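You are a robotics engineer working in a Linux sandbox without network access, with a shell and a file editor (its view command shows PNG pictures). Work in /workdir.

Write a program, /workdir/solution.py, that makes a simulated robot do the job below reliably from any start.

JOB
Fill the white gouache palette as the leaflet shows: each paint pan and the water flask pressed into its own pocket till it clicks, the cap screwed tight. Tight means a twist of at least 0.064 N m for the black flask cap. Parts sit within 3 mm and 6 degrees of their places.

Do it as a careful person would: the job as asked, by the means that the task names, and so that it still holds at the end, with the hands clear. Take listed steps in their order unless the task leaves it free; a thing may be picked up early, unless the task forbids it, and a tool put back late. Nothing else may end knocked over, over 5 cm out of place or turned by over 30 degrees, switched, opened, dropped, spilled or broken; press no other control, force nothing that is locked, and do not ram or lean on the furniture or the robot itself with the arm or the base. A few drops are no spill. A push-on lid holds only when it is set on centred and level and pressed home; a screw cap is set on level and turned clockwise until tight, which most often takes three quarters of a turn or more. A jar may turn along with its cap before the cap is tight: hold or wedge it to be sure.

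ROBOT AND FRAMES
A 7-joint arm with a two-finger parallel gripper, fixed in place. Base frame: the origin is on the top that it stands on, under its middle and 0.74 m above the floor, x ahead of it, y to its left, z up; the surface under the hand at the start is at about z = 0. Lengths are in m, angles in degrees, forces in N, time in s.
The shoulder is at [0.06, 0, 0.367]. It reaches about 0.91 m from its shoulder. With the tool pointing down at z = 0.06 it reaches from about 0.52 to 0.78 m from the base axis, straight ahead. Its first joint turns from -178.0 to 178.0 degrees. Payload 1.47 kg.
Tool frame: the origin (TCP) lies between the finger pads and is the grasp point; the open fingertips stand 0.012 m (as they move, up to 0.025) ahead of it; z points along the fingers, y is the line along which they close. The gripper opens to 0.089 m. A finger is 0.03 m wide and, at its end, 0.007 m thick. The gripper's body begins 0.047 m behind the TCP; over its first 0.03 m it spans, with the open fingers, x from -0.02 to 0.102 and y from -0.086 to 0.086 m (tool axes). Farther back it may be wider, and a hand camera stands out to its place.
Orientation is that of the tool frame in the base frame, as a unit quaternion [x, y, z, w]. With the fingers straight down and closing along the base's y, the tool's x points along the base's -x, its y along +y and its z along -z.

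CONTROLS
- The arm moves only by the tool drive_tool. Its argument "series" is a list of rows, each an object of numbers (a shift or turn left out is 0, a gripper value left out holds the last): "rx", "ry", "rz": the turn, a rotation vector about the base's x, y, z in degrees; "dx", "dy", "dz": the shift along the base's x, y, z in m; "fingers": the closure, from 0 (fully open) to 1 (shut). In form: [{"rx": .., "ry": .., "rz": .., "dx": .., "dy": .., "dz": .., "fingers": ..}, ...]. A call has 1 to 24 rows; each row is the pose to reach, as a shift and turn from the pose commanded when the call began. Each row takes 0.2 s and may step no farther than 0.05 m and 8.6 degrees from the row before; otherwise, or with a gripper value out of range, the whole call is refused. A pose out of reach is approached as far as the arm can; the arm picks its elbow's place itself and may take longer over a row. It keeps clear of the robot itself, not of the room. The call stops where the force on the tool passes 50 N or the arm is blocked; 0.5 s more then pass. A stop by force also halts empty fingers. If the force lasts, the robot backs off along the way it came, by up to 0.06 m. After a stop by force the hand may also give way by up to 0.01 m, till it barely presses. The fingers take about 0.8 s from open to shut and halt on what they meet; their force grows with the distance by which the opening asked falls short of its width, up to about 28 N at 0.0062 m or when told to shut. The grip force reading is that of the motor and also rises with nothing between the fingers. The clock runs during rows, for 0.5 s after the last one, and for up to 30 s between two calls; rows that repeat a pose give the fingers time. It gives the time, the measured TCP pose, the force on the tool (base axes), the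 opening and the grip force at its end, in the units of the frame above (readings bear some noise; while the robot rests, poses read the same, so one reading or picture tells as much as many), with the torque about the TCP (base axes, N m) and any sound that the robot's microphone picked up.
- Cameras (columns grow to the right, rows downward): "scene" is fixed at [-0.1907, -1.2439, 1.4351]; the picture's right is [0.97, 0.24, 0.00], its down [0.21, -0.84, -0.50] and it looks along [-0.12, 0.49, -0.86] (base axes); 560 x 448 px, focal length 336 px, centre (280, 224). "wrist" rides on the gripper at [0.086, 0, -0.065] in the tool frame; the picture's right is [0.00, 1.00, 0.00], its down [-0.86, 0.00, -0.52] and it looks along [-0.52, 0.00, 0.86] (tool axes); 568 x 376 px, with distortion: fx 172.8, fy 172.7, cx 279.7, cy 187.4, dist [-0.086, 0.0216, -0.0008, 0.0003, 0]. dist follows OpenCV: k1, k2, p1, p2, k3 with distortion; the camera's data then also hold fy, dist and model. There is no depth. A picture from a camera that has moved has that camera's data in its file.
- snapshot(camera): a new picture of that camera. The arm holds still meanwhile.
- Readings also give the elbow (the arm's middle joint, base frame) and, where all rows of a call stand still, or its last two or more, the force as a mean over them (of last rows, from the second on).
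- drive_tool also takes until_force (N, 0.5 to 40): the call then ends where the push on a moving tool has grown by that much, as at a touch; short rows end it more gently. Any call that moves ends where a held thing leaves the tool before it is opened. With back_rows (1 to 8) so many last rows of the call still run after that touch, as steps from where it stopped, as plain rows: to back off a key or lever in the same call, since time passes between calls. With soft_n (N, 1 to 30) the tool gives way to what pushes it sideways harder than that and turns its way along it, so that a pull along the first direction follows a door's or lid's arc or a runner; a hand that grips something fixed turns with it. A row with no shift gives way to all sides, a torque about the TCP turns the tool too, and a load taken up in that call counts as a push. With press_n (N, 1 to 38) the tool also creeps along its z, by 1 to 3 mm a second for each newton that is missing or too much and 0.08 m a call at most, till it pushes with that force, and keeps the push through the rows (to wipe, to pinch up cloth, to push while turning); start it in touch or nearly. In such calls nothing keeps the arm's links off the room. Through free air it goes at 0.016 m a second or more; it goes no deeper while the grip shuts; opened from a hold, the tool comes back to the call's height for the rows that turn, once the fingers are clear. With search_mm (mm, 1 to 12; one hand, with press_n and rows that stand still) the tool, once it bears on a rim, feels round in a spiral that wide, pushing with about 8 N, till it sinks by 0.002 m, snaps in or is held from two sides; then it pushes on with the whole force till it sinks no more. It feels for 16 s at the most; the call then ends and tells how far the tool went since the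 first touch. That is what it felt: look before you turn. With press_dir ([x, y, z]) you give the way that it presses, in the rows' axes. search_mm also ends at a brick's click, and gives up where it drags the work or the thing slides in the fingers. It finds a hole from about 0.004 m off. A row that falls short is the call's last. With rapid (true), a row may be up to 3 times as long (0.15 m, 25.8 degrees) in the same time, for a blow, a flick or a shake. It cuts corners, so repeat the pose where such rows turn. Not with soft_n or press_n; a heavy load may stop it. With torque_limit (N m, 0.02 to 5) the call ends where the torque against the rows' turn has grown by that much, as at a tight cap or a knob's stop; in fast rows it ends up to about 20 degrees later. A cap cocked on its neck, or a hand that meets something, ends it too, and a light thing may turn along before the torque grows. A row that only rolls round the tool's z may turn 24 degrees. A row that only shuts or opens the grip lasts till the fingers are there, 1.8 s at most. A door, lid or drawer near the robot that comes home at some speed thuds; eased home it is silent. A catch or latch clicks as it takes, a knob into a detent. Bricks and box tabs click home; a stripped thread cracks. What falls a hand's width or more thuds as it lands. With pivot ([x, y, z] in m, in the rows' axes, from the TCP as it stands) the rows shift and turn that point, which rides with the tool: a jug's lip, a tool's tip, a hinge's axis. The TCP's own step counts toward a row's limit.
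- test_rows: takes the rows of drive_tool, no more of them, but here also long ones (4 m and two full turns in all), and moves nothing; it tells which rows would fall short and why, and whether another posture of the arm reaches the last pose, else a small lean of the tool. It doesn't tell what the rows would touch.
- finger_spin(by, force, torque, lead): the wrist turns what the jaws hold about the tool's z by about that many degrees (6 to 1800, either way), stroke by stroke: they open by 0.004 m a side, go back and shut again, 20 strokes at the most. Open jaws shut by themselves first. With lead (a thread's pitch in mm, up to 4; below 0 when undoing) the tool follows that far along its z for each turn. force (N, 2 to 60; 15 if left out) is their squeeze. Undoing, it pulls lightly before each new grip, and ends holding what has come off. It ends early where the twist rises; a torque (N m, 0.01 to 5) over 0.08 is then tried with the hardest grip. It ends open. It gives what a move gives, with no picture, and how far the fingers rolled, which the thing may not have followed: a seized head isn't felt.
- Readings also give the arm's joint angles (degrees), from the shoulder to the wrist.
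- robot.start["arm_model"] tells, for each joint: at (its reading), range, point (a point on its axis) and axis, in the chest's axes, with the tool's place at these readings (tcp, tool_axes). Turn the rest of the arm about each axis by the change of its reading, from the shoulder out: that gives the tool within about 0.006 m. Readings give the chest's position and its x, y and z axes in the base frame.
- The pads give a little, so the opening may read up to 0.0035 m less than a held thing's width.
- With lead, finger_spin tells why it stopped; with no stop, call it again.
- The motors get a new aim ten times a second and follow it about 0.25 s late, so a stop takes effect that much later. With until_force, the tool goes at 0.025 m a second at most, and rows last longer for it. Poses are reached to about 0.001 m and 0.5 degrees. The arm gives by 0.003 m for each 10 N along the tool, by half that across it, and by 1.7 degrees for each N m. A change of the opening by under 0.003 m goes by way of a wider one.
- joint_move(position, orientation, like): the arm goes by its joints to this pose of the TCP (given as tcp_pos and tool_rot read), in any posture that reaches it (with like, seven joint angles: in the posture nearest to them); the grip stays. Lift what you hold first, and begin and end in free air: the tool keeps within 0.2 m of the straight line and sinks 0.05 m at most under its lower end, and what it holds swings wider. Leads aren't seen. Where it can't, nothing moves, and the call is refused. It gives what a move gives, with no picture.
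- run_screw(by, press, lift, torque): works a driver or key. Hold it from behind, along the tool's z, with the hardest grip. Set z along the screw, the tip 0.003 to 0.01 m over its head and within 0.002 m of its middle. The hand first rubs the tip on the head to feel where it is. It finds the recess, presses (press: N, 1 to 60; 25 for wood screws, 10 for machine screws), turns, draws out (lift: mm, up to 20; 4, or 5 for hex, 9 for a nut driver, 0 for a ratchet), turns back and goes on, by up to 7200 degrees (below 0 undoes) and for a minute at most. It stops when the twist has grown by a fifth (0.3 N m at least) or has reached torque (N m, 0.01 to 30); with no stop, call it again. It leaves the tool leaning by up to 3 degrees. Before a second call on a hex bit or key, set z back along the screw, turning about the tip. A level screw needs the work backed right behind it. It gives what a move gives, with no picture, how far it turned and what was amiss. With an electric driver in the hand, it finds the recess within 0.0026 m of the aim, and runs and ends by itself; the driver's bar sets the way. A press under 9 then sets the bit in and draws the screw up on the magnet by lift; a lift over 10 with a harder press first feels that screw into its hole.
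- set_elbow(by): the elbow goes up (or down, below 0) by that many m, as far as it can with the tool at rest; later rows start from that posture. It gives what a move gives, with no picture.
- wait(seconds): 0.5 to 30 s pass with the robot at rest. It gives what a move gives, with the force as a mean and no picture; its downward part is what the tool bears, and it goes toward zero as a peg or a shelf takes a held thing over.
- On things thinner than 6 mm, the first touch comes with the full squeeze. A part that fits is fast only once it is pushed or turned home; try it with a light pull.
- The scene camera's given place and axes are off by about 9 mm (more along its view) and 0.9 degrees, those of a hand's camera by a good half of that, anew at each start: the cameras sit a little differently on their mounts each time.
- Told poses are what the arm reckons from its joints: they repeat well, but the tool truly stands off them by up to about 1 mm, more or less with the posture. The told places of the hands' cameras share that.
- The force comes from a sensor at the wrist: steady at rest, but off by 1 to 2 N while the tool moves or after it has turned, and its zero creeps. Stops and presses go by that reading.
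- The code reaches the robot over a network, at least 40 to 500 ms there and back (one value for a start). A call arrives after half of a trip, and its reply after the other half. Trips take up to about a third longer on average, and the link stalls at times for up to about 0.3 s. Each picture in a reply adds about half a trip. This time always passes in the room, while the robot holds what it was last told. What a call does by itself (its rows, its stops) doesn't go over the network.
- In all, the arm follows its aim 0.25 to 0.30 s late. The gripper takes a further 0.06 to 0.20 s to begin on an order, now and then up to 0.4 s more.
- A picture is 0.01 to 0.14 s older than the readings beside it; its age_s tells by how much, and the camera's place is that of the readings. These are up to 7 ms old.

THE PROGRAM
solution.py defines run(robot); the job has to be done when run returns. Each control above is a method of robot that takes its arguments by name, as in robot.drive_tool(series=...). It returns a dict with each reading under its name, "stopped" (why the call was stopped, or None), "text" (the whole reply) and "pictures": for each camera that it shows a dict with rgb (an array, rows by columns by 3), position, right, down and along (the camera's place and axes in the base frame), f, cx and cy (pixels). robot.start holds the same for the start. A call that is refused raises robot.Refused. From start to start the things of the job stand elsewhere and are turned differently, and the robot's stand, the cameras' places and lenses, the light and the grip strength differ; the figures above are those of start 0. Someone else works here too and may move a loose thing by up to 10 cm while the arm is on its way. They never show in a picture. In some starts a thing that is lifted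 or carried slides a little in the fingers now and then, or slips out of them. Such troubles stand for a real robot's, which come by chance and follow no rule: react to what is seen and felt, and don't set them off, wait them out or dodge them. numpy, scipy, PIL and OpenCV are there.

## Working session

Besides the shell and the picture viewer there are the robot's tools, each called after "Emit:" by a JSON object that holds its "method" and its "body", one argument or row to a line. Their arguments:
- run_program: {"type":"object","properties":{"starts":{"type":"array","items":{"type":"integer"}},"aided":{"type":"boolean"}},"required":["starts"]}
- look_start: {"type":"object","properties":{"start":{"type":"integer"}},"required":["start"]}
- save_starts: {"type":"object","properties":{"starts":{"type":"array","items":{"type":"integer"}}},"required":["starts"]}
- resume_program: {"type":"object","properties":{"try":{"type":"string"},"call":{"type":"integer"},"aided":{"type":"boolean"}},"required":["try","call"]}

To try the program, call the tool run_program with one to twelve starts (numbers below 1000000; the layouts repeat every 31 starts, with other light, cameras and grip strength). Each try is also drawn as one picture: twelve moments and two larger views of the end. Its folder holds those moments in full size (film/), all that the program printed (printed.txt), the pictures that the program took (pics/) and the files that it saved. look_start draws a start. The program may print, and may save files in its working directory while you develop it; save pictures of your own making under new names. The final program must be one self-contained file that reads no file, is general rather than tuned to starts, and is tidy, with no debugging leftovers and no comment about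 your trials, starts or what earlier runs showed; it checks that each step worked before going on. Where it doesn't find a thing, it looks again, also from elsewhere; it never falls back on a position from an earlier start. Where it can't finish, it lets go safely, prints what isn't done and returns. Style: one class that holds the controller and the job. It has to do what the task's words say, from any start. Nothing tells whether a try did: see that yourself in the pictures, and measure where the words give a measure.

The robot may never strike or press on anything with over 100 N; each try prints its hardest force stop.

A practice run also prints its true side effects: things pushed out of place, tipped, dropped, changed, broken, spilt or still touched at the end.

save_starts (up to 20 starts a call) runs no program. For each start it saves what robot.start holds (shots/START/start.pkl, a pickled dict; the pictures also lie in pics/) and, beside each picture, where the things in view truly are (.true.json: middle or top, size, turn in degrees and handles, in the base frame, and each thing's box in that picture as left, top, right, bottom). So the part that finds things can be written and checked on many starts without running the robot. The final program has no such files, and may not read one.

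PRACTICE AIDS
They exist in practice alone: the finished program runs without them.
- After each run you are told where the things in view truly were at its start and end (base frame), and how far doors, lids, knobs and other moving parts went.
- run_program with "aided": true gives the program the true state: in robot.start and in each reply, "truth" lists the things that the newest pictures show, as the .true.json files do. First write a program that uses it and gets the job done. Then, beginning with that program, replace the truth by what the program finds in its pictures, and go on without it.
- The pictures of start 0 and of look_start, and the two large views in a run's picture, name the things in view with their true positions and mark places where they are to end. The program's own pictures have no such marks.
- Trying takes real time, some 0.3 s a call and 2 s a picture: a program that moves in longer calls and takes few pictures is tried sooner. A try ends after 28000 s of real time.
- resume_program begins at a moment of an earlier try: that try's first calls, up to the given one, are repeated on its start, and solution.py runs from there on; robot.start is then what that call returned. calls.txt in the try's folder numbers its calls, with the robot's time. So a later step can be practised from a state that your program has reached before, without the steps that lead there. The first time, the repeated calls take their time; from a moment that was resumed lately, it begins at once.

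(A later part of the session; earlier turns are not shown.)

```bash
cd /workdir; cat src/40_palette.py src/50_detect.py
```

```text
    # ------------------------------------------------------------------ palette

    def seat(self, name):
        """Where a part belongs; the cap's place is with its thread just resting on the flask's."""
        if name == "cap":
            return self.seat("flask") @ shift(z=CAP_REST)
        return self.palette @ shift(*POCKETS[name].at, PLATE_TOP + HALF[name][2])

    def palette_pattern(self, cell):
        """The palette's brightness as seen from above, with a strip of the board round it."""
        x, y = np.meshgrid(*(np.arange(-round(h / cell), round(h / cell) + 1) * cell for h in (0.15, 0.08)))
        layers = [((0, 0), half, 0.6) for half in CLEATS_HALF] + [((0, 0), PLATE_HALF, 1.0)]
        layers += [(wall.at, np.add(wall.half, 0.001), 0.2) for wall in (PAN_FRAME, FLASK_FRAME)]
        layers += [(pocket.at, np.subtract(pocket.half, 0.001), 0.9) for pocket in POCKETS.values()]
        pattern = np.full(x.shape, 0.4)
        for at, half, brightness in layers:
            cover = (np.clip((half[0] - abs(x - at[0])) / cell + 0.5, 0, 1)
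                     * np.clip((half[1] - abs(y - at[1])) / cell + 0.5, 0, 1))
            pattern += cover * (brightness - pattern)
        return cv2.GaussianBlur(pattern.astype(np.float32), (0, 0), 0.7)

    def match_palette(self, view, around, reach, yaws, cell):
        """The palette pose within reach of a frame that best explains a picture, and its correlation."""
        image, valid = self.top_view(view, around @ shift(z=0.021), (reach + 0.17,) * 2, cell)
        grey = image.mean(axis=2)
        grey[~valid] = np.median(grey[valid]) if valid.any() else 0.0
        pattern, middle = self.palette_pattern(cell), (len(grey) - 1) / 2
        best = (-1.0, around)
        for yaw in yaws:
            turned = cv2.warpAffine(grey, cv2.getRotationMatrix2D((middle, middle), float(yaw), 1.0), grey.shape,
                                    borderMode=cv2.BORDER_REPLICATE)
            _, score, _, corner = cv2.minMaxLoc(cv2.matchTemplate(turned, pattern, cv2.TM_CCOEFF_NORMED))
            if score > best[0]:
                offset = (np.add(corner, (np.array(pattern.shape[::-1]) - 1) / 2) - middle) * cell
                best = (score, around @ turn(z=yaw) @ shift(*offset))
        return best

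    def palette_edges(self, eye):
        """Points on the palette's bright-to-dark outlines as seen from eye (palette frame).

        Returns the points, the directions along the outlines and the directions to their bright sides.
        """
        outlines = [(pocket, -1, 0.4) for name, pocket in POCKETS.items() if name not in self.seated]
        outlines += [(PAN_FRAME, 1, 0.9), (FLASK_FRAME, 1, 0.8)]
        outlines += [(SimpleNamespace(at=(0, 0), half=PLATE_HALF, top=PLATE_TOP), -1, 0.9)]
        edges = []
        for (outline, facing, span), axis, side in itertools.product(outlines, (0, 1), (-1, 1)):
            along, bright = np.eye(3)[1 - axis], np.eye(3)[axis] * side * facing
            middle = np.r_[outline.at, 0.0] + np.eye(3)[axis] * side * outline.half[axis]
            wall_is_seen = (eye - middle) @ bright > 0
            if outline.top == PLATE_TOP and not wall_is_seen:
                continue
            middle[2] = PLATE_TOP if wall_is_seen else outline.top
            length = outline.half[1 - axis] * span
            edges += [(middle + along * step, along, bright)
                      for step in np.linspace(-length, length, int(length / 0.004) + 2)]
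        edges = np.array(edges)
        for name in self.seated:
            middle = apply(inverse(self.palette), self.seat(name)[:3, 3])
            edges = edges[~hidden(edges[:, 0], eye[None], middle, HALF[name] + 0.0015)[0]]
        return np.moveaxis(edges, 1, 0)

    def measure_edges(self, view, palette, reach):
        """Palette points, with the pixels where their outlines show and the normals of these."""
        points, along, bright = self.palette_edges(apply(inverse(palette), self.eye(view)))
        pixels, ahead, aside = (self.project(view, apply(palette, points + 0.001 * way))
                                for way in (0.0, along, bright))
        normals = (ahead - pixels)[:, ::-1] * [-1, 1]
        normals /= np.linalg.norm(normals, axis=1, keepdims=True) + 1e-9
        normals *= np.sign(((aside - pixels) * normals).sum(axis=1, keepdims=True))
        steps = np.arange(-reach - 0.75, reach + 0.76, 0.25)
        probes = pixels[:, None] + normals[:, None] * steps[:, None]
        profiles = map_coordinates(view.rgb.mean(axis=2), [probes[..., 1], probes[..., 0]], mode="nearest")
        slopes = profiles[:, 4:] - profiles[:, :-4]
        peak = slopes[:, 1:-1].argmax(axis=1) + 1
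        before, top, after = (slopes[np.arange(len(peak)), peak + step] for step in (-1, 0, 1))
        offsets = steps[peak + 2] + 0.125 * (before - after) / np.minimum(before - 2 * top + after, -1e-6)
        good = self.in_sight(view, pixels, reach) & (top > 15.0) & (np.abs(offsets) < reach)
        return points[good], (pixels + normals * offsets[:, None])[good], normals[good]

    def fit_palette(self, views, guesses, calibrate):
        """Fit the palette's pose, and with calibrate the camera's mount too, to outlines in the pictures.

        Tells whether enough outline points agree; only then is the result kept.
        """
        def unpack(x):
            palette = guesses[0] @ shift(*x[:2] / 1000) @ turn(z=x[2])
            return palette, shift(*x[4:7] / 1000) @ turn(*x[7:]) if calibrate else self.mount_error

        def misfit(x):
            palette, error = unpack(x)
            return np.concatenate([((self.project(view, apply(palette, points), error) - pixels) * normals).sum(axis=1)
                                   + x[3] for view, (points, pixels, normals) in zip(views, edges)]
                                  + [np.repeat(x * stiffness[:len(x)], 25)])

        stiffness = np.array([0.01, 0.01, 0.01, 0.1, 0.08, 0.08, 0.08, 0.6, 0.6, 0.6] if calibrate else [0.1, 0.1, 0.3, 0.3])
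        edges = [self.measure_edges(view, guess, 3.0) for view, guess in zip(views, guesses)]
        solution = least_squares(misfit, np.zeros(10 if calibrate else 4), loss="soft_l1", f_scale=1.0).x
        solution = least_squares(misfit, solution, loss="cauchy", f_scale=0.4).x
        agreeing = np.abs(misfit(solution)[:-25 * len(solution)]) < 0.7
        self.note("palette fit", solution.round(2), agreeing.sum(), agreeing.mean().round(2))
        if agreeing.sum() < 20 * len(views) or agreeing.mean() < 0.55:
            return False
        self.palette, self.mount_error = unpack(solution)
        return True

    def find_palette(self):
        """Look from high up where the scene camera suggests the palette, then all round, until it shows."""
        scene = self.as_view(self.robot.start["pictures"]["scene"], on_hand=False)
        places = [self.match_palette(scene, shift(x=0.4), 0.55, range(0, 360, 5), 0.005)[1][:3, 3]]
        places += [apply(turn(z=bearing), [0.5, 0.0, 0.0]) for bearing in (0, -30, 30, -60, 60)]
        self.require(self.slide(placed(self.tool, [*self.tool[:2, 3], 0.35])), "the arm cannot rise")
        for place in places:
            view = self.look_at(place, 0.41)
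            _, palette = self.match_palette(view, shift(*place), 0.4, range(0, 360, 5), 0.005)
            score, palette = self.match_palette(view, palette, 0.02, np.r_[-5:6, 175:186], 0.002)
            self.note("palette match", round(score, 2), palette[:2, 3].round(3), palette[:2, 0].round(2))
            if score > 0.7:
                self.palette, self.leaflet = palette, palette @ shift(y=0.15)
                views = self.calibrate()
                if views:
                    return [view] + views
        raise RuntimeError("the palette was not found")

    def calibrate(self):
        """Look at the palette from all round, to learn both its pose and how the camera sits on the hand."""
        views, guesses = [], []
        first = 120.0 if self.reply["joint angles"][6] > 0 else -120.0
        middle = apply(self.palette, [0.0, -0.01, PLATE_TOP])
        for roll, side in zip(np.linspace(first, -first, 4), (1, -1, 1, -1)):
            view = self.look_at(middle, 0.18, lambda tool, eye: abs(wrap(self.posture(tool).roll - roll)) / 60
                                + 10 * abs((eye - middle) @ tool[:3, 1] - 0.07 * side))
            score, guess = self.match_palette(view, self.palette, 0.03, np.arange(-3, 3.1, 0.5), 0.0015)
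            self.note("palette match", round(score, 2))
            if score > 0.6:
                views.append(view)
                guesses.append(guess)
        fitted = (len(views) > 2 and self.fit_palette(views, guesses, True)
                  and self.fit_palette(views, [self.palette] * len(views), True))
        return views if fitted else []


    # ------------------------------------------------------------------ surroundings

    def balance_white(self, views):
        """Take the light's colour from the grey board, and its strength from the white palette."""
        def typical(at, half):
            tops = [self.top_view(view, self.palette @ at, half, 0.004) for view in views]
            return np.median(np.vstack([image[valid] for image, valid in tops]), axis=0)

        grey = typical(shift(z=BOARD_TOP), (BOARD_HALF[0], 0.18))
        self.white = grey / grey.mean() * typical(shift(y=0.02, z=PLATE_TOP), (0.06, 0.025)).mean()

    def tones(self, image):
        """Lightness, saturation and hue."""
        red, green, blue = np.moveaxis(image / self.white, -1, 0)
        light = (red + green + blue) / 3 + 0.02
        colour = ((red - green) / np.sqrt(2) + 1j * (red + green - 2 * blue) / np.sqrt(6)) / light
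        return light, np.abs(colour), np.angle(colour, deg=True)

    def table_grid(self, cell):
        """The palette-frame x and y of the cells that top views of the whole work area have."""
        return np.meshgrid(*(np.arange(-round(h / cell), round(h / cell) + 1) * cell for h in WORK_AREA))

    def blend(self, views, height, cell, measure):
        """The mean of a measure taken on top views of the work area, the nearer views counting more."""
        x, y = self.table_grid(cell)
        total, weights = 0.0, 0.02
        for view in views:
            image, valid = self.top_view(view, self.palette @ shift(z=height), WORK_AREA, cell)
            eye = apply(inverse(self.palette), self.eye(view)) - UP * height
            weight = (0.1 * eye[2] ** 2 / ((x - eye[0]) ** 2 + (y - eye[1]) ** 2 + eye[2] ** 2) ** 2) ** 2
            weight *= cv2.erode(valid.astype(np.uint8), np.ones((9, 9)))
            total, weights = total + weight * measure(image), weights + weight
        return (total / weights).astype(np.float32)

    def find_leaflet(self, views):
        """Place the leaflet by the bright edge of its foot, which runs behind the board. It stays where it is unseen."""
        def foot_edge(image):
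            light = np.log(cv2.blur(image.mean(axis=2), (5, 1)) + 5.0)
            return np.clip(np.roll(light, -3, axis=0) - light, 0.0, 0.2) - 0.1

        cell = 0.002
        x, y = self.table_grid(cell)
        evidence = np.where(y > BOARD_HALF[1] + 0.007, self.blend(views, 0.0, cell, foot_edge), np.float32(-0.03))
        middle, known = (np.array(x.shape[::-1]) - 1) / 2, inverse(self.palette) @ self.leaflet
        options = []
        for yaw in np.arange(-15.0, 15.1, 0.5):
            turned = cv2.warpAffine(evidence, cv2.getRotationMatrix2D(tuple(middle), yaw, 1.0), x.shape[::-1])
            last = apply(turn(z=-yaw), known[:3, 3])
            change = (np.abs(x - last[0]) + 3 * np.abs(y - last[1])
                      + angle_between(known[:3, 0], turn(z=yaw)[:3, 0]) / 200)
            score = cv2.blur(turned, (round(2 * LEAFLET_HALF[0] / cell), 1)) - 0.05 * change - y * 0.03
            best = np.unravel_index(score.argmax(), score.shape)
            options.append((score[best], yaw, x[best], y[best]))
        _, yaw, *place = max(options)
        self.leaflet = self.palette @ turn(z=yaw) @ shift(*place)

    def find_clutter(self, views):
        """Keep boxes round all large coloured things on the grey table."""
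        cell = 0.005
        x, y = self.table_grid(cell)
        coloured = self.blend(views, 0.0, cell, lambda image: np.where(self.tones(image)[1] > 0.14, 1.0, -1.5))
        before = coloured if self.clutter_map is None else self.clutter_map
        self.clutter_map = np.where(np.abs(coloured) > 0.3, coloured, before)
        mask = ((self.clutter_map > 0) & ((np.abs(x) > BOARD_HALF[0]) | (y < -BOARD_HALF[1]))).astype(np.uint8)
        mask = cv2.morphologyEx(cv2.medianBlur(mask, 3), cv2.MORPH_OPEN, cv2.getStructuringElement(cv2.MORPH_ELLIPSE, (11, 11)))
        self.clutter = []
        for outline in cv2.findContours(mask, cv2.RETR_EXTERNAL, cv2.CHAIN_APPROX_SIMPLE)[0]:
            middle, size, yaw = cv2.minAreaRect(outline)
            frame, half = self.palette @ shift(*np.multiply(middle, cell) - WORK_AREA) @ turn(z=yaw), np.multiply(size, cell / 2)
            self.clutter += [block(frame, (0, 0), half, 0.06, margin=0.005),
                             block(frame, (0, 0), np.maximum(half - 0.025, 0.0), 0.11, margin=0.005)]

    # ------------------------------------------------------------------ spotting the parts

    def likeness(self, name, image):
        """How much each pixel looks like a part. For flask and cap only the differences count."""
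        light, saturation, hue = self.tones(image)
        if name == "cap":
            return -1.2 * np.log(light) - 5.0 * np.maximum(saturation - 0.08, 0.0)
        if name == "flask":
            tint = saturation * np.cos(np.radians(hue - FLASK_HUE))
            return np.log(light) + 4.0 * np.clip(tint, -0.05, 0.15) - 4.0 * np.maximum(saturation - 0.22, 0.0)
        paint, tolerance, least, most = PAINTS[name]
        return (np.exp(-(wrap(hue - paint) / tolerance) ** 4) * np.clip(3 * saturation / least - 2.2, 0, 1)
                * np.clip((most - saturation) / 0.1, 0, 1))

    def sightings(self, name, views):
        """Places where something of a part's size and colour stands out in the pictures, the likeliest first."""
        cell, size, height = 0.003, float(np.linalg.norm(HALF[name])), BOARD_TOP / 2 + HALF[name][2]
        ring = [np.round(turn(z=bearing)[:2, 0] * (size + 0.012) / cell).astype(int) for bearing in range(0, 360, 30)]

        def standing_out(image):
            likeness = self.likeness(name, cv2.GaussianBlur(image, (0, 0), 0.7)).astype(np.float32)
            middle, near = (cv2.GaussianBlur(likeness, (0, 0), blur / cell) for blur in (0.3 * size, 0.004))
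            return np.clip(middle - np.sort([np.roll(near, step, axis=(0, 1)) for step in ring], axis=0)[-3], -0.2, 1.0)

        response = self.blend(views, height + 0.3 * HALF[name][2], cell, standing_out)
        x, y = self.table_grid(cell)
        response[(np.abs(x) < PLATE_HALF[0]) & (np.abs(y) < PLATE_HALF[1])] *= 1.0 if name in PANS else 0.3
        peaks = (response == cv2.dilate(response, np.ones((13, 13)))) & (response > 0.05)
        places = apply(self.palette, np.c_[x[peaks], y[peaks], np.full(peaks.sum(), height)])[np.argsort(-response[peaks])]
        return [place for place in places if self.is_vacant(name, place)]

    def is_vacant(self, name, place):
        """Whether a part could be at a place: in front of the leaflet, and where no other thing is known to be."""
        x, y, _ = apply(inverse(self.leaflet), place)
        return (not (abs(x) < LEAFLET_HALF[0] + 0.02 and y > -0.003)
                and all(distance(place[:2], pose[:2, 3]) > 0.017 for other, pose in self.parts.items() if other != name)
                and all((np.abs(apply(inverse(pose), place)) > half)[:2].any() for pose, half, _ in self.clutter + STAND[1:]))
```

```bash
cd /workdir; cat src/55_fit.py src/60_plan.py
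```

```text
    # ------------------------------------------------------------------ fitting a part's pose

    def close_up(self, name, view, middle):
        """A picture redrawn as if it had been aimed at a point, with maps of its edges and its paint.

        Edges are kept as complex numbers with twice their angle, so that their two sides count alike.
        """
        eye = self.eye(view)
        along = unit(middle - eye)
        right = unit(np.cross(view.told[:3, 1], along))
        camera = shift(*eye)
        camera[:3, :3] = np.c_[right, np.cross(along, right), along]
        depth, reach = distance(eye, middle), np.linalg.norm(HALF[name]) + 0.022
        pixel = depth / view.focal[0] / CELL
        image = self.top_view(view, placed(camera, middle), (reach, reach), CELL)[0]
        image = cv2.GaussianBlur(image, (0, 0), 0.45 * pixel)
        grey = image.mean(axis=2)
        gain = pixel / np.sqrt(cv2.GaussianBlur(grey, (0, 0), 6 * pixel) + 20)
        slope_y, slope_x = np.gradient((2 * image - grey[..., None]) * gain[..., None], axis=(0, 1))
        doubled = ((slope_x + 1j * slope_y) ** 2).sum(axis=2)
        strength = np.sqrt(np.abs(doubled)).astype(np.float32) + 1e-6
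        strongest = cv2.GaussianBlur(cv2.dilate(strength, np.ones((int(3 * pixel) | 1,) * 2)), (0, 0), pixel)
        edges = -doubled / strength / (strongest + 0.5)
        paint = self.likeness(name, image) if name in PANS else np.zeros_like(grey)
        sharp = np.dstack([edges.real, edges.imag, paint, np.ones_like(grey)]).astype(np.float32)
        maps = {blur: cv2.GaussianBlur(sharp, (0, 0), blur / CELL) * np.float32([np.hypot(1, blur / 0.0012)] * 2 + [1, 1])
                for blur in (0.0012, 0.0008, 0.0004)}
        return SimpleNamespace(camera=camera, scale=depth / CELL, middle=(len(grey) - 1) / 2, maps={0: sharp, **maps},
                               image=image)

    def probes(self, name, close_up, poses):
        """For each pose, the pixels of a close-up to probe and the weights to give its maps there."""
        model = SHAPES[name]
        seen = inverse(close_up.camera) @ poses
        axes, origins = seen[:, :3, :3].transpose(0, 2, 1), seen[:, None, :3, 3]
        eyes = -(axes @ origins.transpose(0, 2, 1))[..., 0]

        def facing(points, normals):
            return (eyes @ normals.T - (points * normals).sum(axis=1)) / np.linalg.norm(eyes, axis=1, keepdims=True)

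        left, right = facing(model.points, model.left), facing(model.points, model.right)
        shown = np.where(left * right < 0, 1.0, np.clip(np.minimum(left, right) / 0.3, 0.0, 1.0) * ~model.soft)
        for middle, half in model.solids:
            shown *= ~hidden(model.points, eyes, middle, half)
        steps = model.steps @ axes
        way = steps[..., 0] + 1j * steps[..., 1]
        length = np.abs(way) + 1e-9
        doubled = way ** 2 / length * shown
        area = np.maximum(facing(model.spots, model.areas), 0.0) * PAINT_WORTH
        weights = np.concatenate([np.dstack([doubled.real, doubled.imag, 0 * length, -MISSING_EDGE * length * shown]),
                                  np.dstack([0 * area, 0 * area, area, -0.4 * area])], axis=1)
        local = np.vstack([model.points, model.spots]) @ axes + origins
        pixels = local[..., :2] / local[..., 2:] * close_up.scale + close_up.middle
        return pixels.astype(np.float32), weights.astype(np.float32)

    def agreement(self, name, close_ups, poses, blur):
        """How well each pose explains the close-ups."""
        total = 0.0
        for close_up in close_ups:
            pixels, weights = self.probes(name, close_up, poses)
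            total += np.einsum("pnm,pnm->p", cv2.remap(close_up.maps[blur], pixels, None, cv2.INTER_LINEAR), weights)
        return total / len(close_ups)

    def quality(self, name, close_ups, pose):
        """The least share, over the close-ups, of the edges and of the paint that show where a pose puts them."""
        shares = []
        for close_up in close_ups:
            pixels, weights = self.probes(name, close_up, pose[None])
            found = (cv2.remap(close_up.maps[0], pixels, None, cv2.INTER_LINEAR) * weights).sum(axis=(0, 1))
            length, area = np.hypot(weights[..., 0], weights[..., 1]).sum(), weights[..., 2].sum()
            shares.append(((found[0] + found[1]) / length, (found[2] + 1e-3) / (area + 1e-3)))
        return np.mean(shares, axis=0)

    def attitudes(self, name):
        """Orientations that a part may rest in: upright, leaning, on a side or upside down."""
        rests = [turn(), turn(x=180), turn(x=90), turn(y=90)]
        rests += [turn(z=way) @ turn(x=lean) @ turn(z=-way) for way in range(0, 180, 45) for lean in (25, 45)]
        rests += [turn(z=way) @ turn(x=lean) @ turn(z=-way) for way in (0, 90) for lean in (68, 112, 155)]
        if name == "cap":
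            rests = [turn(x=lean) for lean in (0, 22, 40, 65, 90)]
        return np.array([turn(z=yaw) @ rest for rest in rests
                         for yaw in range(0, 360 if abs(rest[2, 2]) < 0.99 else 180, 15)])

    def depth_below(self, name, poses):
        """How far a part reaches below its middle."""
        upward = np.abs(poses[..., 2, :3])
        if name == "cap":
            return HALF[name][0] * np.hypot(upward[..., 0], upward[..., 1]) + HALF[name][2] * upward[..., 2]
        return upward @ HALF[name]

    def first_guesses(self, name, close_ups, middle):
        """The best place near a point for each attitude, with the part on the table, the board or the palette."""
        poses = self.attitudes(name)
        poses[:, :3, 3] = middle
        offsets = np.array(list(itertools.product(np.arange(-0.0175, 0.018, 0.0025), repeat=3)))
        totals, span = 0.0, 14
        for close_up in close_ups:
            pixels, weights = self.probes(name, close_up, poses)
            maps = cv2.resize(close_up.maps[0.0012], None, fx=0.25, fy=0.25, interpolation=cv2.INTER_AREA)
            column, row = np.moveaxis(np.clip(np.round((pixels - 1.5) / 4).astype(int), 0, len(maps) - 1), -1, 0)
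            drawn = np.zeros((len(poses), *maps.shape), np.float32)
            np.add.at(drawn, (np.arange(len(poses))[:, None], row, column), weights)
            windows = sliding_window_view(np.pad(maps, ((span, span), (span, span), (0, 0))), maps.shape)
            scores = drawn.reshape(len(poses), -1) @ windows.reshape((2 * span + 1) ** 2, -1).T
            moved = np.clip(np.round(offsets @ close_up.camera[:3, :2] / (4 * CELL)).astype(int), -span, span) + span
            totals = totals + scores[:, moved[:, 1] * (2 * span + 1) + moved[:, 0]]
        foot = middle[2] + offsets[:, 2] - self.depth_below(name, poses)[:, None]
        totals[(foot < -0.006) | (foot > 0.036)] = -1.0
        poses[:, :3, 3] += offsets[totals.argmax(axis=1)]
        return poses[np.argsort(-totals.max(axis=1))]

    def climb(self, name, close_ups, poses, schedule, freedom=np.eye(6), floor=None):
        """Improve poses by random steps along the rows of freedom (shift, turn), and return the best.

        The schedule tells how many poses to keep, the size of the steps, the blur and the number of rounds.
        With a floor, the part is kept resting at that height.
        """
        for keep, step, blur, rounds in schedule:
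            poses = poses[:keep]
            for _ in range(rounds):
                moves = self.random.normal(size=(20, len(freedom))) @ freedom * step / np.sqrt(len(freedom))
                moves = np.vstack([np.zeros(6), moves, -moves])
                turns = Rotation.from_rotvec(moves[:, 3:] * 1.5 / np.linalg.norm(HALF[name])).as_matrix()
                trials = np.repeat(poses[:, None], len(moves), axis=1)
                trials[..., :3, :3] = turns @ trials[..., :3, :3]
                trials[..., :3, 3] += moves[:, :3]
                if floor is not None:
                    trials[..., 2, 3] = floor + self.depth_below(name, trials)
                scores = self.agreement(name, close_ups, trials.reshape(-1, 4, 4), blur).reshape(len(poses), -1)
                poses = trials[np.arange(len(poses)), scores.argmax(axis=1)]
            poses = poses[np.argsort(-scores.max(axis=1))]
        return poses[0]

    def fit_near(self, name, views, pose, freedom):
        """The pose that fits best within a few millimetres of one expected, or None if the part is not there."""
        close_ups = [self.close_up(name, view, pose[:3, 3]) for view in views]
        pose = self.climb(name, close_ups, pose[None], FINE_FIT, freedom)
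        edges, paint = self.quality(name, close_ups, pose)
        self.note("   near", name, round(edges, 2), round(paint, 2))
        return pose if edges > LEAST_EDGES[name] - 0.08 and paint > LEAST_PAINT else None

    def floor_under(self, name, pose):
        """The height of the table or the board if a part seems to rest on one of them, else None."""
        x, y, z = np.abs(apply(inverse(self.palette), pose[:3, 3]))
        beyond, foot = max(x - BOARD_HALF[0], y - BOARD_HALF[1]), z - self.depth_below(name, pose)
        floors = [0.0] * int(beyond > -HALF[name].max()) + [BOARD_TOP] * int(beyond < 0.003)
        floor = min(floors, key=lambda height: abs(height - foot))
        return floor if foot - floor < 0.005 else None

    def fit_anew(self, name, views, middle):
        """The part's pose in any attitude near a point, and how clearly it shows; one that lies flat is set level."""
        close_ups = [self.close_up(name, view, middle) for view in views]
        pose = self.climb(name, close_ups, self.first_guesses(name, close_ups, middle), BROAD_FIT + FINE_FIT)
        if name == "cap" and pose[2, 2] < 0:
            pose = pose @ turn(x=180)
        upward = pose[:3, np.abs(pose[2, :3]).argmax()]
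        upward = upward * np.sign(upward[2])
        if name == "cap" and abs(pose[2, 2]) < 0.7:
            upward = unit(UP - pose[:3, 2] * pose[2, 2])
        freedom = np.eye(6)
        if angle_between(upward, UP) < 8.0:
            pose = placed(turn(*unit(np.cross(upward, UP)) * angle_between(upward, UP)) @ pose, pose[:3, 3])
            freedom = freedom[[0, 1, 2, 5]]
        pose = self.climb(name, close_ups, pose[None], FINE_FIT, freedom, self.floor_under(name, pose))
        edges, paint = self.quality(name, close_ups, pose)
        return pose, edges * (paint > LEAST_PAINT), (edges, paint)

    def views_of(self, name, views, place):
        """Up to three pictures that show a place clearly, from near by and from different sides."""
        chosen, obstacles, size = [], self.obstacles(skip=name), np.linalg.norm(HALF[name])
        outline = place + 0.7 * size * np.vstack([np.eye(3), -np.eye(3)])
        for view in sorted(views, key=lambda view: distance(self.eye(view), place)):
            way = self.eye(view) - place
            if (self.in_sight(view, self.project(view, outline)).all() and angle_between(way, UP) < 60.0
                    and not self.blocked(self.eye(view), place, 0.5 * size, obstacles)
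                    and all(angle_between(way, self.eye(other) - place) > 12.0 for other in chosen)):
                chosen.append(view)
        return chosen[:3]

    def identify(self, name, views, expected=(), ruled_out=()):
        """Look for a part in the pictures, first at the expected places. Tells whether it was found."""
        def places():
            yield from expected
            yield from [place for place in self.sightings(name, views)
                        if all(distance(place[:2], other[:2]) > 0.025 for other in [*expected, *ruled_out])][:4]

        best, found = LEAST_EDGES[name], None
        for place in places():
            chosen = self.views_of(name, views, place)
            if chosen:
                pose, clearness, q = self.fit_anew(name, chosen, place)
                self.note("   fit", name, len(chosen), np.round(q, 2), (apply(inverse(self.palette), pose[:3, 3]) * 1000).round(), round(angle_between(pose[:3, 2], UP)))
                clearness -= 0.06 * (len(chosen) == 1)
                if clearness > best and self.is_vacant(name, pose[:3, 3]):
                    best, found = clearness, pose
                if best > LEAST_EDGES[name] + 0.12:
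                    break
        if found is not None:
            self.parts[name] = found
        return found is not None

    # ------------------------------------------------------------------ searching

    def survey(self, views, middle, half, limit):
        """Add pictures until an area (palette frame) has been seen twice all over, and learn what stands round it."""
        x, y = self.table_grid(0.04)
        area = (np.abs(x - middle[0]) <= half[0]) & (np.abs(y - middle[1]) <= half[1]) & (y < BOARD_HALF[1] + 0.06)
        spots = apply(self.palette, np.c_[x[area], y[area], np.full(area.sum(), 0.02)])
        spots = spots[[self.clearance(shift(*spot), np.zeros((1, 4)), self.stacked(STAND)) > 0.05
                       and distance(spot[:2], SHOULDER[:2]) < 0.9 for spot in spots]]

        def seen_in(view):
            ways = self.eye(view) - spots
            ranges = np.linalg.norm(ways, axis=1)
            return self.in_sight(view, self.project(view, spots), 15.0) & (ways[:, 2] > 0.65 * ranges) & (ranges < 0.38)

        def gain(tool, eye):
            return need @ seen_in(SimpleNamespace(**{**vars(self.last_view), "told": tool @ self.mount}))

        views, tried = list(views), np.zeros(len(spots))
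        for _ in range(limit):
            need = np.maximum(2.0 - sum(seen_in(view) for view in views), 0.0) * 0.3 ** tried
            crowding = np.exp(-np.linalg.norm(spots[:, None] - spots, axis=2) ** 2 / 0.12 ** 2) @ need
            if crowding.max(initial=0.0) < 1.5:
                break
            target = spots[np.argmax(crowding * (1 - 0.4 * np.linalg.norm(spots - self.tool[:3, 3], axis=1)))]
            tried += np.linalg.norm(spots - target, axis=1) < 0.07
            try:
                views.append(self.look_at(target, 0.26, lambda tool, eye: -4 * gain(tool, eye) / min(need.sum(), 60.0)))
            except RuntimeError:
                self.note("survey: no look at", target.round(2))
        return views

    def take_stock(self, views):
        """Learn from the pictures where the leaflet, the clutter and the loose parts are."""
        self.find_leaflet(views)
        self.find_clutter(views)
        for name in STEPS:
            if name not in self.seated:
                self.identify(name, views)

    def look_closely(self, name):
        """Fit a part anew from two close pictures, and its neighbours too. Tells whether it showed there."""
        aim = self.parts[name][:3, 3]
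        first = self.look_at(aim, 0.15)
        way = self.eye(first) - aim
        views = [first, self.look_at(aim, 0.15, lambda tool, eye: max(0.0, 38.0 - angle_between(eye - aim, way)) / 10)]
        self.find_leaflet(views)
        self.find_clutter(views)
        for other, pose in list(self.parts.items()):
            if other not in self.seated + [name] and distance(pose[:3, 3], aim) < 0.15 and len(self.views_of(other, views, pose[:3, 3])) > 1:
                self.identify(other, views, [pose[:3, 3]])
        if not self.identify(name, views, [aim]):
            del self.parts[name]
        self.close_views = views
        return name in self.parts and distance(self.parts[name][:3, 3], aim) < 0.04 and len(self.views_of(name, views, self.parts[name][:3, 3])) > 1

    def locate(self, name):
        """Get a part's exact pose. If it is not where it was, search round that place and then everywhere."""
        last = apply(inverse(self.palette), self.parts.get(name, self.tool)[:3, 3])
        areas = [(last, (0.13, 0.13), 3)] * (name in self.parts) + [((0, 0), WORK_AREA, 12)] * 2
        views, ruled_out = [], []
        for _ in range(10):
            if name in self.parts:
                aim = self.parts[name][:3, 3]
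                if self.look_closely(name):
                    return
                ruled_out += [aim] * (name not in self.parts and bool(views))
            elif not (views and self.identify(name, views, ruled_out=ruled_out)):
                self.require(areas, "it was not found")
                self.note("searching for", name)
                views, ruled_out = self.survey([], *areas.pop(0)), []
        raise RuntimeError("it was not seen clearly")

    # ------------------------------------------------------------------ planning a grasp

    def grips(self, name, pose):
        """Ways to hold a part that lies so, each with a cost for how weak or slanted it is.

        The fingers close along the y axis of the part's frame turned by `spin`. They lean round that axis,
        and as a last resort they meet the part's faces at a skew.
        """
        level, top = GRIP_LEVEL[name], min(HALF[name][2], FLASK_SHOULDER)
        offsets = np.array(list(itertools.product((0.0, -0.005, 0.005, -0.01, 0.01), (0.0, -0.005, -0.0025, 0.003))))
        for spin, lean in itertools.product(range(0, 360, 30 if name == "cap" else 90), range(-180, 180, 6)):
            across, width = (0.005, 0.03) if name == "cap" else np.abs(turn(z=spin)[:2, :2] @ HALF[name][:2]) * [1, 2]
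            face = np.meshgrid(np.linspace(-0.93, 0.93, 15) * across, np.linspace(-HALF[name][2], top, 21) * 0.95 - level)
            face = np.reshape(face, (2, -1))
            along_x, along_z = turn(y=180.0 + lean)[np.ix_((0, 2), (0, 2))].T @ face
            covers = np.mean((np.abs(along_x - offsets[:, :1]) < 0.014) & (along_z < offsets[:, 1:]), axis=1)
            covers /= np.mean((np.abs(face[0]) < 0.014) & (face[1] > 0))
            for skew in (0, -9, 9, -18, 18):
                aim = turn(z=spin) @ shift(z=level) @ turn(y=180.0 + lean) @ turn(x=skew)
                slant = angle_between(-(pose @ aim)[:3, 2], UP)
                for (aside, bite), cover in zip(offsets, covers):
                    if slant < 64.0 and cover > 0.25:
                        cost = (3 * max(0.0, 1 - cover) ** 2 + 40 * (abs(aside) + abs(bite)) + abs(lean) / 150
                                + 0.4 * (slant / 45) ** 2 + np.sqrt(abs(skew)))
                        square = (lean == skew == aside == 0 and -0.003 < bite <= 0
                                  and (name not in PANS or spin % 180 == 0))
                        yield cost, SimpleNamespace(tool=aim @ shift(x=aside, z=bite - fingertip_reach(width)),
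                                                    width=width, play=GRIP_PLAY + abs(skew) / 3000, spin=spin,
                                                    lean=lean, square=square, kind=(width, lean, skew, aside, bite), cost=cost)

    def awkwardness(self, tool, grip, obstacles):
        """A cost for gripping or letting go at a pose, from the room round the hand and the arm's strain."""
        spheres = self.hand_spheres(grip.width + grip.play)
        gap = self.clearance(tool, np.vstack([spheres, self.hand_spheres(grip.width)]), obstacles)
        if gap < LEAST_GAP or self.strain(tool) > 2.5:
            return np.inf
        gap = min(gap, *(self.clearance(tool @ shift(z=-back), spheres, obstacles) for back in (0.012, 0.025, STAND_OFF)))
        if gap < LEAST_GAP:
            return np.inf
        roomy = self.clearance(tool, spheres[spheres[:, 2] < 0.0], obstacles)
        return (max(0.0, 0.0055 - gap) / 0.002) ** 2 + 30 * max(0.0, 0.018 - roomy) + 2 * self.strain(tool)

    def free_spots(self, name, obstacles):
        """The two best level places with room to set a part down and take it up again."""
        x, y = self.table_grid(0.03)
        beyond = np.maximum(np.abs(x) - BOARD_HALF[0], np.abs(y) - BOARD_HALF[1])
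        usable = (np.abs(beyond) > 0.04) & (np.abs(x) < BOARD_HALF[0] + 0.05) & (y > -0.23) & (y < 0.07)
        spots = apply(self.palette, np.c_[x[usable], y[usable], np.where(beyond[usable] < 0, BOARD_TOP, 0.0)])
        things = tuple(array[obstacles[1][:, 0, 2] > 0.0] for array in obstacles)
        here = self.parts.get(name, self.tool)[:3, 3]

        def cost(spot):
            near, far = (self.clearance(shift(*spot), np.array([[0.0, 0.0, z, 0.0]]), things) for z in (0.015, 0.1))
            return (60 * max(0.0, 0.07 - near) + 8 * max(0.0, 0.14 - far)
                    + 8 * max(0.0, abs(distance(spot[:2], SHOULDER[:2]) - 0.47) - 0.07)
                    + distance(spot, here) + distance(spot, self.seat(name)[:3, 3]))

        ranked = sorted(spots, key=cost)
        return [ranked[0], next(spot for spot in ranked if distance(spot, ranked[0]) > 0.12)]

    def destinations(self, name, grip, roll, spots, obstacles):
        """Poses to take a held part to, as (cost, (pose, is its seat)), the best first.

        A part that cannot go straight to its seat is set down upright, or so little tipped that it sinks
        upright, or failing that on its side.
        """
        options = []
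        if grip.square:
            for yaw in range(0, 360, 30 if name == "cap" else 180):
                pose = self.seat(name) @ turn(z=yaw)
                eye = apply(inverse(self.palette) @ pose @ grip.tool, self.mount[:3, 3])
                options.append((2.0 * distance(eye[:2], (0.03, -0.02)), (pose, True)))
        tips = [(0, UPRIGHT_REGRIP), (-90, LYING_REGRIP), (90, LYING_REGRIP)]
        tips += [(tip, UPRIGHT_REGRIP + abs(tip) / 12) for tip in (-36, -24, -12, 12, 24, 36) if name != "flask"]
        for tip, cost in tips:
            attitude = turn(y=tip) @ turn(z=-grip.spin)
            resting = placed(attitude, UP * self.depth_below(name, attitude))
            spheres = self.hand_spheres(grip.width)
            if (apply(resting @ grip.tool, spheres[:, :3])[:, 2] - spheres[:, 3]).min() < 0.001:
                continue
            for (number, spot), yaw in itertools.product(enumerate(spots), range(0, 360, 30)):
                pose = shift(*spot) @ turn(z=yaw) @ resting
                sideways = abs(unit((spot - SHOULDER) * [1, 1, 0]) @ turn(z=yaw)[:3, 0])
                options.append((cost + 0.3 * number + 2 * sideways * (abs(tip) == 90), (pose, False)))

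        def surcharge(option):
            pose, is_seat = option
            tool = pose @ grip.tool
            turning = abs(self.posture(tool).roll - roll) / 300
            if is_seat:
                return turning + self.strain(tool) + (0.0 if self.clearance(tool, self.hand_spheres(grip.width), obstacles) > 0 else np.inf)
            return turning + self.awkwardness(tool, grip, obstacles)

        return cheapest_first(by_cost(options), surcharge)

    def plan_grasps(self, name):
        """Grips for a located part, the best first, counting in what each lets the hand do next."""
        pose, obstacles = self.parts[name], self.obstacles(skip=name)
        spots, onward_costs = self.free_spots(name, obstacles), {}

        def least_onward(grip):
            return 0.0 if grip.square else UPRIGHT_REGRIP + max(abs(grip.lean) - 40, 0) / 16

        def taking(grip):
            tool = pose @ grip.tool
            failures = sum(distance(tool[:3, 3], failed[:3, 3]) < 0.012 and np.linalg.norm(rotation_between(tool, failed)) < 15
                           for failed in self.failed_grasps)
            return self.awkwardness(tool, grip, obstacles) + 2.5 * failures

        def bringing(grip):
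            roll = self.posture(pose @ grip.tool).roll
            if grip.square or grip.kind not in onward_costs:
                onward_costs[grip.kind] = next(self.destinations(name, grip, roll, spots, obstacles), (np.inf,))[0]
            return onward_costs[grip.kind] - least_onward(grip) + abs(roll - self.reply["joint angles"][6]) / 1000

        options = by_cost((cost + least_onward(grip), grip) for cost, grip in self.grips(name, pose))
        return cheapest_first(cheapest_first(options, taking), bringing)
```

```bash
cd /workdir; cat src/70_job.py src/90_run.py dev/tail.py dev/build.sh dev/lib.py
```

```text
    # ------------------------------------------------------------------ handling

    def settle(self, goal):
        """Go to a pose near by, and correct what the arm falls short of it."""
        self.require(self.slide(goal), f"the hand was stopped ({self.reply['stopped']})")
        if distance(goal[:3, 3], self.tool[:3, 3]) > 0.0004:
            self.slide(goal)

    def pick_up(self, name):
        """Grip a located part and lift it."""
        def approaches():
            tried = []
            for cost, grip in self.plan_grasps(name):
                tool = self.parts[name] @ grip.tool
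                if all(np.linalg.norm(rotation_between(tool, other)) > 3.0 for other in tried):
                    tried.append(tool)
                    grip.cost = cost
                    yield tool @ shift(z=-STAND_OFF), [tool], grip

        grip = self.travel(approaches())
        self.note("  grip", round(grip.cost, 2), "spin", grip.spin, "kind", np.round(grip.kind, 4).tolist(), "square", grip.square)
        self.set_opening(grip.width + grip.play)
        pose = self.fit_near(name, [self.shoot()], self.parts[name], np.eye(6)[[0, 1, 5]])
        self.require(pose is not None and distance(pose[:3, 3], self.parts[name][:3, 3]) < 0.003, "it is no longer there")
        self.note("  shift", ((pose - self.parts[name])[:3, 3] * 1000).round(1))
        self.parts[name] = pose = placed(self.parts[name], (pose[:3, 3] + self.parts[name][:3, 3]) / 2)
        grasp = pose @ grip.tool
        self.failed_grasps.append(grasp)
        self.slide(grasp, 0.005, until_force=6.0)
        self.require(distance(grasp[:3, 3], self.tool[:3, 3]) < 0.003, "the fingers met something on their way down")
        self.set_opening(0.0)
        self.require(-0.004 < self.reply["gripper_width"] - grip.width < grip.play - 0.008, f"the grip is {self.reply['gripper_width']} m wide")
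        self.failed_grasps.pop()
        in_hand = inverse(grip.tool)
        in_hand[[0, 2], 3] = (inverse(self.tool) @ pose)[[0, 2], 3]
        self.held = SimpleNamespace(name=name, in_hand=in_hand, grip=grip)
        del self.parts[name]
        self.slide(self.tool @ shift(z=-0.022))
        self.check_hold()

    def check_hold(self):
        self.require(self.reply["gripper_width"] > self.held.grip.width - 0.005, "it slipped out of the fingers")

    def check_slide(self, view):
        """See how far the held part has slid down or swung round between the fingers, and allow for it."""
        name, expected = self.held.name, self.tool @ self.held.in_hand
        _, across, along = self.tool[:3, :3].T
        close_ups = [self.close_up(name, view, expected[:3, 3])]
        starts = np.array([placed(turn(*across * swing) @ expected, expected[:3, 3] + along * slip)
                           for slip, swing in itertools.product(np.arange(-0.004, 0.012, 0.001), range(-30, 31, 5))])
        starts = starts[np.argsort(-self.agreement(name, close_ups, starts, 0.0008))]
        pose = self.climb(name, close_ups, starts, FINE_FIT, np.array([[*along, 0, 0, 0], [0, 0, 0, *across]]))
        swing = abs(rotation_between(expected, pose) @ across)
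        self.note("  in hand", ((pose - expected)[:3, 3] @ along * 1000).round(1), round(swing, 1), self.quality(name, close_ups, pose).round(2))
        if self.quality(name, close_ups, pose)[0] > 0.35:
            self.held.in_hand = inverse(self.tool) @ (pose if swing > 6.0 else placed(expected, pose[:3, 3]))
            self.held.grip.tool = inverse(self.held.in_hand)
            self.require(swing <= 6.0, "it swung round in the fingers")

    def carry(self, to_seat=True):
        """Take the held part to just above its seat or a free spot. Returns that pose, and whether it is the seat."""
        name, grip, obstacles = self.held.name, self.held.grip, self.obstacles()

        def approaches():
            for cost, (pose, is_seat) in self.destinations(name, grip, self.reply["joint angles"][6],
                                                           self.free_spots(name, obstacles), obstacles):
                if to_seat or not is_seat:
                    tool = pose @ inverse(self.held.in_hand)
                    yield shift(z=HOVER[name] if is_seat else 0.015) @ tool, [tool], (pose, is_seat)

        destination = self.travel(approaches())
        self.note("  to", "seat" if destination[1] else "spot", (apply(inverse(self.palette), destination[0][:3, 3]) * 1000).round(), round(angle_between(destination[0][:3, 2], UP)))
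        self.check_hold()
        return destination

    def let_go(self, pose):
        """Open the fingers a little and draw back, leaving the part at about that pose."""
        self.parts[self.held.name] = pose
        self.set_opening(max(self.reply["gripper_width"], self.held.grip.width) + GRIP_PLAY - 0.003)
        self.held = None
        self.slide(self.tool @ shift(z=-STAND_OFF - 0.005))

    def set_down(self, pose):
        """Lower the held part until it rests, and let go."""
        self.slide(shift(z=-0.004) @ pose @ inverse(self.held.in_hand), 0.003, until_force=4.0)
        self.note("  set down", (self.tool @ self.held.in_hand - pose)[:3, 3].round(4), self.reply["force"])
        self.let_go(pose)

    def line_up(self, pose):
        """Above the seat, look at both the palette and the held part, and bring the two in line.

        Returns the pose that the tool will have with the part at its seat.
        """
        view, on_palette = self.shoot(), inverse(self.palette) @ pose
        self.require(self.fit_palette([view], [self.palette], False), "the palette is not where it was")
        self.check_slide(view)
        goal = self.palette @ on_palette @ inverse(self.held.in_hand)
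        self.settle(shift(z=HOVER[self.held.name] - 0.006) @ goal)
        self.note("  lined up", ((self.tool - goal)[:3, 3] * 1000).round(1), rotation_between(self.tool, goal).round(1))
        return goal

    def lower(self, goal, force, search_force):
        """Lower the held part to its seat with a force; where it lands on a rim, feel round for the way in."""
        self.slide(shift(z=-0.005) @ goal, 0.001, until_force=force)
        self.note("  lowered", ((self.tool - goal)[:3, 3] * 1000).round(1), self.reply["force"])
        self.check_hold()
        if self.tool[2, 3] - goal[2, 3] > 0.0025 and self.reply.get("heard") != "snap":
            self.command("drive_tool", series=[{}] * 4, press_n=search_force, search_mm=5.0)
            self.note("  searched", ((self.tool - goal)[:3, 3] * 1000).round(1), self.reply["force"], self.reply["stopped"])

    def press_in(self, goal):
        """Push the held part into its pocket, and see that it sits there."""
        name = self.held.name
        self.lower(goal, 7.0, 14.0)
        self.let_go(self.tool @ self.held.in_hand)
        self.require(self.is_at(name, self.seat(name), [self.shoot()]), "it does not show in its pocket")

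    def press_again(self, name):
        """Press a seated pan down with the shut fingertips, or the flask by its sides, clear of its cap."""
        width, level = (2 * HALF[name][0], GRIP_LEVEL[name]) if name == "flask" else (0.0, HALF[name][2])
        tools = [self.seat(name) @ turn(z=yaw) @ shift(z=level + fingertip_reach(width)) @ turn(y=180.0)
                 for yaw in range(90, 450, 180 if width else 90)]
        tools.sort(key=lambda tool: self.strain(tool) + abs(self.posture(tool).roll - self.reply["joint angles"][6]) / 300)
        tool = self.travel((tool @ shift(z=-STAND_OFF), [tool], tool) for tool in tools)
        self.set_opening(width + GRIP_PLAY if width else 0.003)
        self.settle(tool @ shift(z=0.0 if width else -0.008))
        if width:
            self.set_opening(0.0)
        self.slide(tool @ shift(z=0.006), 0.001, until_force=7.0)
        if width:
            self.set_opening(width + GRIP_PLAY)
        self.slide(tool @ shift(z=-STAND_OFF - 0.005))

    def secure(self):
        """Press seated parts home, the latest first, until as many catches have clicked and held as there are parts."""
        def missing():
            return len(clipped) - self.sounds.count("snap") + self.sounds.count("pop")

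        clipped = [name for name in reversed(self.seated) if name != "cap"]
        for name in clipped:
            for attempt in range(4):
                heard = len(self.sounds)
                if missing() > 0:
                    self.note("  pressing again", name)
                    self.press_again(name)
                if len(self.sounds) == heard and attempt > 0:
                    break
        self.require(missing() <= 0, "a part does not click home")

    def is_at(self, name, place, views):
        """Whether the pictures show a part at a place, to within the job's tolerance."""
        pose = self.fit_near(name, views, place, np.eye(6)[[0, 1, 5]])
        if pose is not None:
            self.note("  at", name, ((pose - place)[:3, 3] * 1000).round(1), rotation_between(place, pose).round(1))
        if pose is None or distance(pose[:3, 3], place[:3, 3]) > 0.0022:
            return False
        self.parts[name] = place
        return True

    def screw_on(self, goal):
        """Set the held cap on the flask's neck and turn it clockwise until it is tight."""
        self.lower(goal, 4.0, 8.0)
        rolled, tight = 0.0, False
        for _ in range(4):
            if not tight and rolled < 2 * CAP_TURN:
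                reply = self.command("finger_spin", by=CAP_TURN + 100, force=15, torque=CAP_TORQUE, lead=CAP_LEAD)
                rolled, tight = rolled + reply["fingers rolled"], "twist" in (reply["stopped"] or "")
                self.note("  spin", ((self.tool - goal)[:3, 3] * 1000).round(1), reply["fingers rolled"], reply["stopped"])
        self.let_go(self.seat("cap") @ shift(z=-CAP_TRAVEL))
        self.require(tight and rolled > 0.7 * CAP_TURN, "it did not get tight")
        self.require(self.is_at("cap", self.parts["cap"], [self.shoot()]), "it does not show screwed down")

    def recover(self):
        """After a setback, leave nothing in the hand and get it clear."""
        if self.held and self.reply["gripper_width"] > self.held.grip.width - 0.005:
            try:
                self.slide(self.drawn_back(self.tool, self.tool[2, 3] + 0.02))
                self.set_down(self.carry(to_seat=False)[0])
            except (RuntimeError, self.robot.Refused):
                self.slide(placed(self.tool, [*self.tool[:2, 3], 0.02]), 0.004, until_force=4.0)
        if self.held:
            pose = self.tool @ self.held.in_hand
            self.parts[self.held.name] = placed(pose, [*pose[:2, 3], BOARD_TOP + HALF[self.held.name][2]])
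            self.held = None
        if self.reply["grip_force"] > 5.0:
            self.set_opening(max(self.reply["gripper_width"] + 0.01, 0.04))
        self.slide(self.drawn_back(self.tool, CRUISE_HEIGHT))

    # ------------------------------------------------------------------ the job

    def install(self, name):
        """Bring one part to its place, by way of a free spot if it has to be gripped anew."""
        trouble = "it could not be brought into a good grip"
        for _ in range(10):
            try:
                self.note(name)
                self.locate(name)
                self.pick_up(name)
                pose, is_seat = self.carry()
                if not is_seat:
                    self.set_down(pose)
                    continue
                (self.screw_on if name == "cap" else self.press_in)(self.line_up(pose))
                self.seated.append(name)
                return
            except (RuntimeError, self.robot.Refused) as setback:
                trouble = setback
                self.note("SETBACK", setback)
                self.recover()
        raise RuntimeError(f"{name}: {trouble}")

    def run(self):
        try:
            views = self.find_palette()
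            self.balance_white(views)
            self.take_stock(self.survey(views[1:], (0.0, -0.04), (0.40, 0.21), 10) + views[:1])
            for name in STEPS:
                self.install(name)
                self.secure()
            print("The palette is filled and the cap is tight.")
        except (RuntimeError, self.robot.Refused) as trouble:
            print(f"Stopped: {trouble}. Not done: {', '.join(name for name in STEPS if name not in self.seated)}.")
        self.recover()
        self.slide(self.drawn_back(self.tool, 0.2))


def run(robot):
    PaletteFiller(robot).run()

import pickle,time,traceback
NAMES={n:n+' paint pan' for n in PANS}; NAMES.update(flask='water flask',cap='black flask cap')
class Dev(PaletteFiller):
    def shoot(self):
        import sys
        r=self.robot.snapshot(camera='wrist'); f=sys._getframe(1); tag=f.f_code.co_name
        if tag=='look_at': tag=f.f_back.f_code.co_name
        self.shots.append(dict(tag=tag,step=STEPS[min(len(self.seated),7)],t=self.reply['t'],pic=r['pictures']['wrist'],tool=self.tool,truth=r.get('truth'),w=self.reply['gripper_width'],j=self.reply['joint angles'],held=self.held and dict(name=self.held.name,in_hand=self.held.in_hand),palette=self.palette,parts=dict(self.parts),seated=list(self.seated),leaflet=self.leaflet,clutter=list(self.clutter)))
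        for t in r.get('truth') or []:
            if self.held and t['name']==NAMES[self.held.name]:
                self.note('  TRUE in hand',((apply(inverse(self.tool),t['centre'])-self.held.in_hand[:3,3])*1e3).round(1),t.get('tilt'))
        self.last_view=self.as_view(r['pictures']['wrist'])
        return self.last_view
    def note(self,*words):
        self.log.write(' '.join([f"[{self.reply['t']:.0f}]",*map(str,words)])+'\n'); self.log.flush()
        if any(k in str(words[0]) for k in ('SETBACK','search','pressing','centring','refused','spin','no look')): print(f"[{self.reply['t']:.0f}]",STEPS[min(len(self.seated),7)],*[str(w)[:90] for w in words])
    def command(self,control,**a):
        r=PaletteFiller.command(self,control,**a)
        if r.get('heard'): self.note('  heard',r['heard'])
        if r['stopped'] and 'until_force' not in a: self.note('  stopped',control,r['stopped'])
        return r
def run(robot):
    j=Dev(robot); j.shots=[]; j.log=open('log.txt','w')
    try: j.run()
    finally:
        print('catches',j.sounds.count('snap')-j.sounds.count('pop'),set(j.sounds),'cpu',round(time.process_time()),'shots',len(j.shots))
        pickle.dump(dict(new=True,shots=j.shots,palette=j.palette,err=j.mount_error,mount=j.mount,white=j.white),open('shots.pkl','wb'))
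cd /workdir; cat src/[0-8]*.py dev/tail.py $@ > solution.py; python -m py_compile solution.py
import pickle,glob,sys,numpy as np,cv2
src=''.join(open(f).read() for f in sorted(glob.glob('/workdir/src/*.py')))
exec(compile(src,'src','exec'))
sys.path.insert(0,'/workdir/dev')
from mont import mont
NAMES={n:n+' paint pan' for n in PANS}; NAMES.update(flask='water flask',cap='black flask cap')
def load(f,cls=None):
    d=pickle.load(open(f,'rb'))
    j=object.__new__(cls or PaletteFiller)
    j.mount=d['mount']; j.mount_error=d['err']; j.palette=d['palette']; j.random=np.random.default_rng(0); j.clutter=[]; j.clutter_map=None; j.last_seen={}; j.failed_grasps=[]; j.parts={}; j.seated=[]; j.held=None; j.reply=dict(t=0); j.leaflet=j.palette@shift(y=0.15)
    vs=[]; truth={}
    for x in d['shots']:
        j.tool=x['tool']; v=j.as_view(x['pic']); v.tag=x['tag']
        for t in x['truth'] or []: truth[t['name']]=t
        v.truth=dict(truth); vs.append(v)
    j.views=[v for v in vs if v.tag in('palette','survey')]
    j.note=lambda *a:None
    if not d.get('new'): j.fit_palette(vs[1:5],[j.palette]*4,True)
    return j,vs,truth
def crop(j,v,c,r=40):
    p=j.project(v,np.array(c)); 
    return cv2.getRectSubPix(v.rgb,(2*r,2*r),tuple(map(float,np.round(p)+0.5))).clip(0,255).astype(np.uint8)

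FILES=sorted(glob.glob('/workdir/runs/010_start*/shots.pkl'))+sorted(glob.glob('/workdir/runs/009_start*/shots.pkl'))[1:]
def overlay(j,name,patch,pose,size=200):
    im=cv2.resize(patch.image.clip(0,255).astype(np.uint8),(size,size),interpolation=cv2.INTER_CUBIC); k=size/len(patch.image)
    px,w=j.probes(name,patch,pose[None]); n=len(SHAPES[name].points)
    for p,q in zip(px[0,:n],w[0,:n]):
        if q[3]<-1e-4*MISSING_EDGE: cv2.circle(im,tuple(np.round(((p+0.5)*k-0.5)*16).astype(int).tolist()),12,(0,255,255),-1,cv2.LINE_AA,4)
    return im
def errors(pose,t,name):
    tilt=angle_between(pose[:3,2],UP); yaw=np.degrees(np.arctan2(pose[1,0],pose[0,0]))
    dy=0 if name=='cap' or t.get('tilt',0)>60 else (yaw-t['yaw']+90)%180-90
    return (pose[:3,3]-t['centre'])*1e3,tilt-t.get('tilt',0),dy
```

```bash
cd /workdir; ls runs/024_start23; grep -n "flask" runs/024_start23/log.txt | head; sed -n '/\] flask/,$p' runs/024_start23/log.txt | head -90
```

```text
calls.txt
film
film.png
log.txt
pics
printed.txt
shots.pkl
solution.py
14:[78]    fit flask 2 [0.6 1. ] [  49. -161.   15.] 90
124:[428] flask
125:[434]    fit flask 2 [0.54 1.  ] [  49. -160.   15.] 90
127:[447]    near flask 0.62 1.0
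131:[464] flask
134:[498] flask
137:[531] flask
140:[564] flask
143:[598] flask
146:[631] flask
[428] flask
[434]    fit flask 2 [0.54 1.  ] [  49. -160.   15.] 90
[445]   grip 9.3 spin 90 kind [0.04, 54.0, 0.0, -0.01, -0.005] square False
[447]    near flask 0.62 1.0
[447]   shift [ 1.4 -0.4  0. ]
[459]   to spot [-180. -180.   26.] 0
[461]   set down [-0.0003  0.0002  0.0005] [-0.2, -0.2, 1.3]
[464] flask
[464] centring the arm
[464] SETBACK there is no clear way for the arm
[498] flask
[498] centring the arm
[498] SETBACK there is no clear way for the arm
[531] flask
[531] centring the arm
[531] SETBACK there is no clear way for the arm
[564] flask
[564] centring the arm
[564] SETBACK there is no clear way for the arm
[598] flask
[598] centring the arm
[598] SETBACK there is no clear way for the arm
[631] flask
[631] centring the arm
[631] SETBACK there is no clear way for the arm
[664] flask
[664] centring the arm
[664] SETBACK there is no clear way for the arm
[697] flask
[697] centring the arm
[697] SETBACK there is no clear way for the arm
[730] flask
[730] centring the arm
[730] SETBACK there is no clear way for the arm
```

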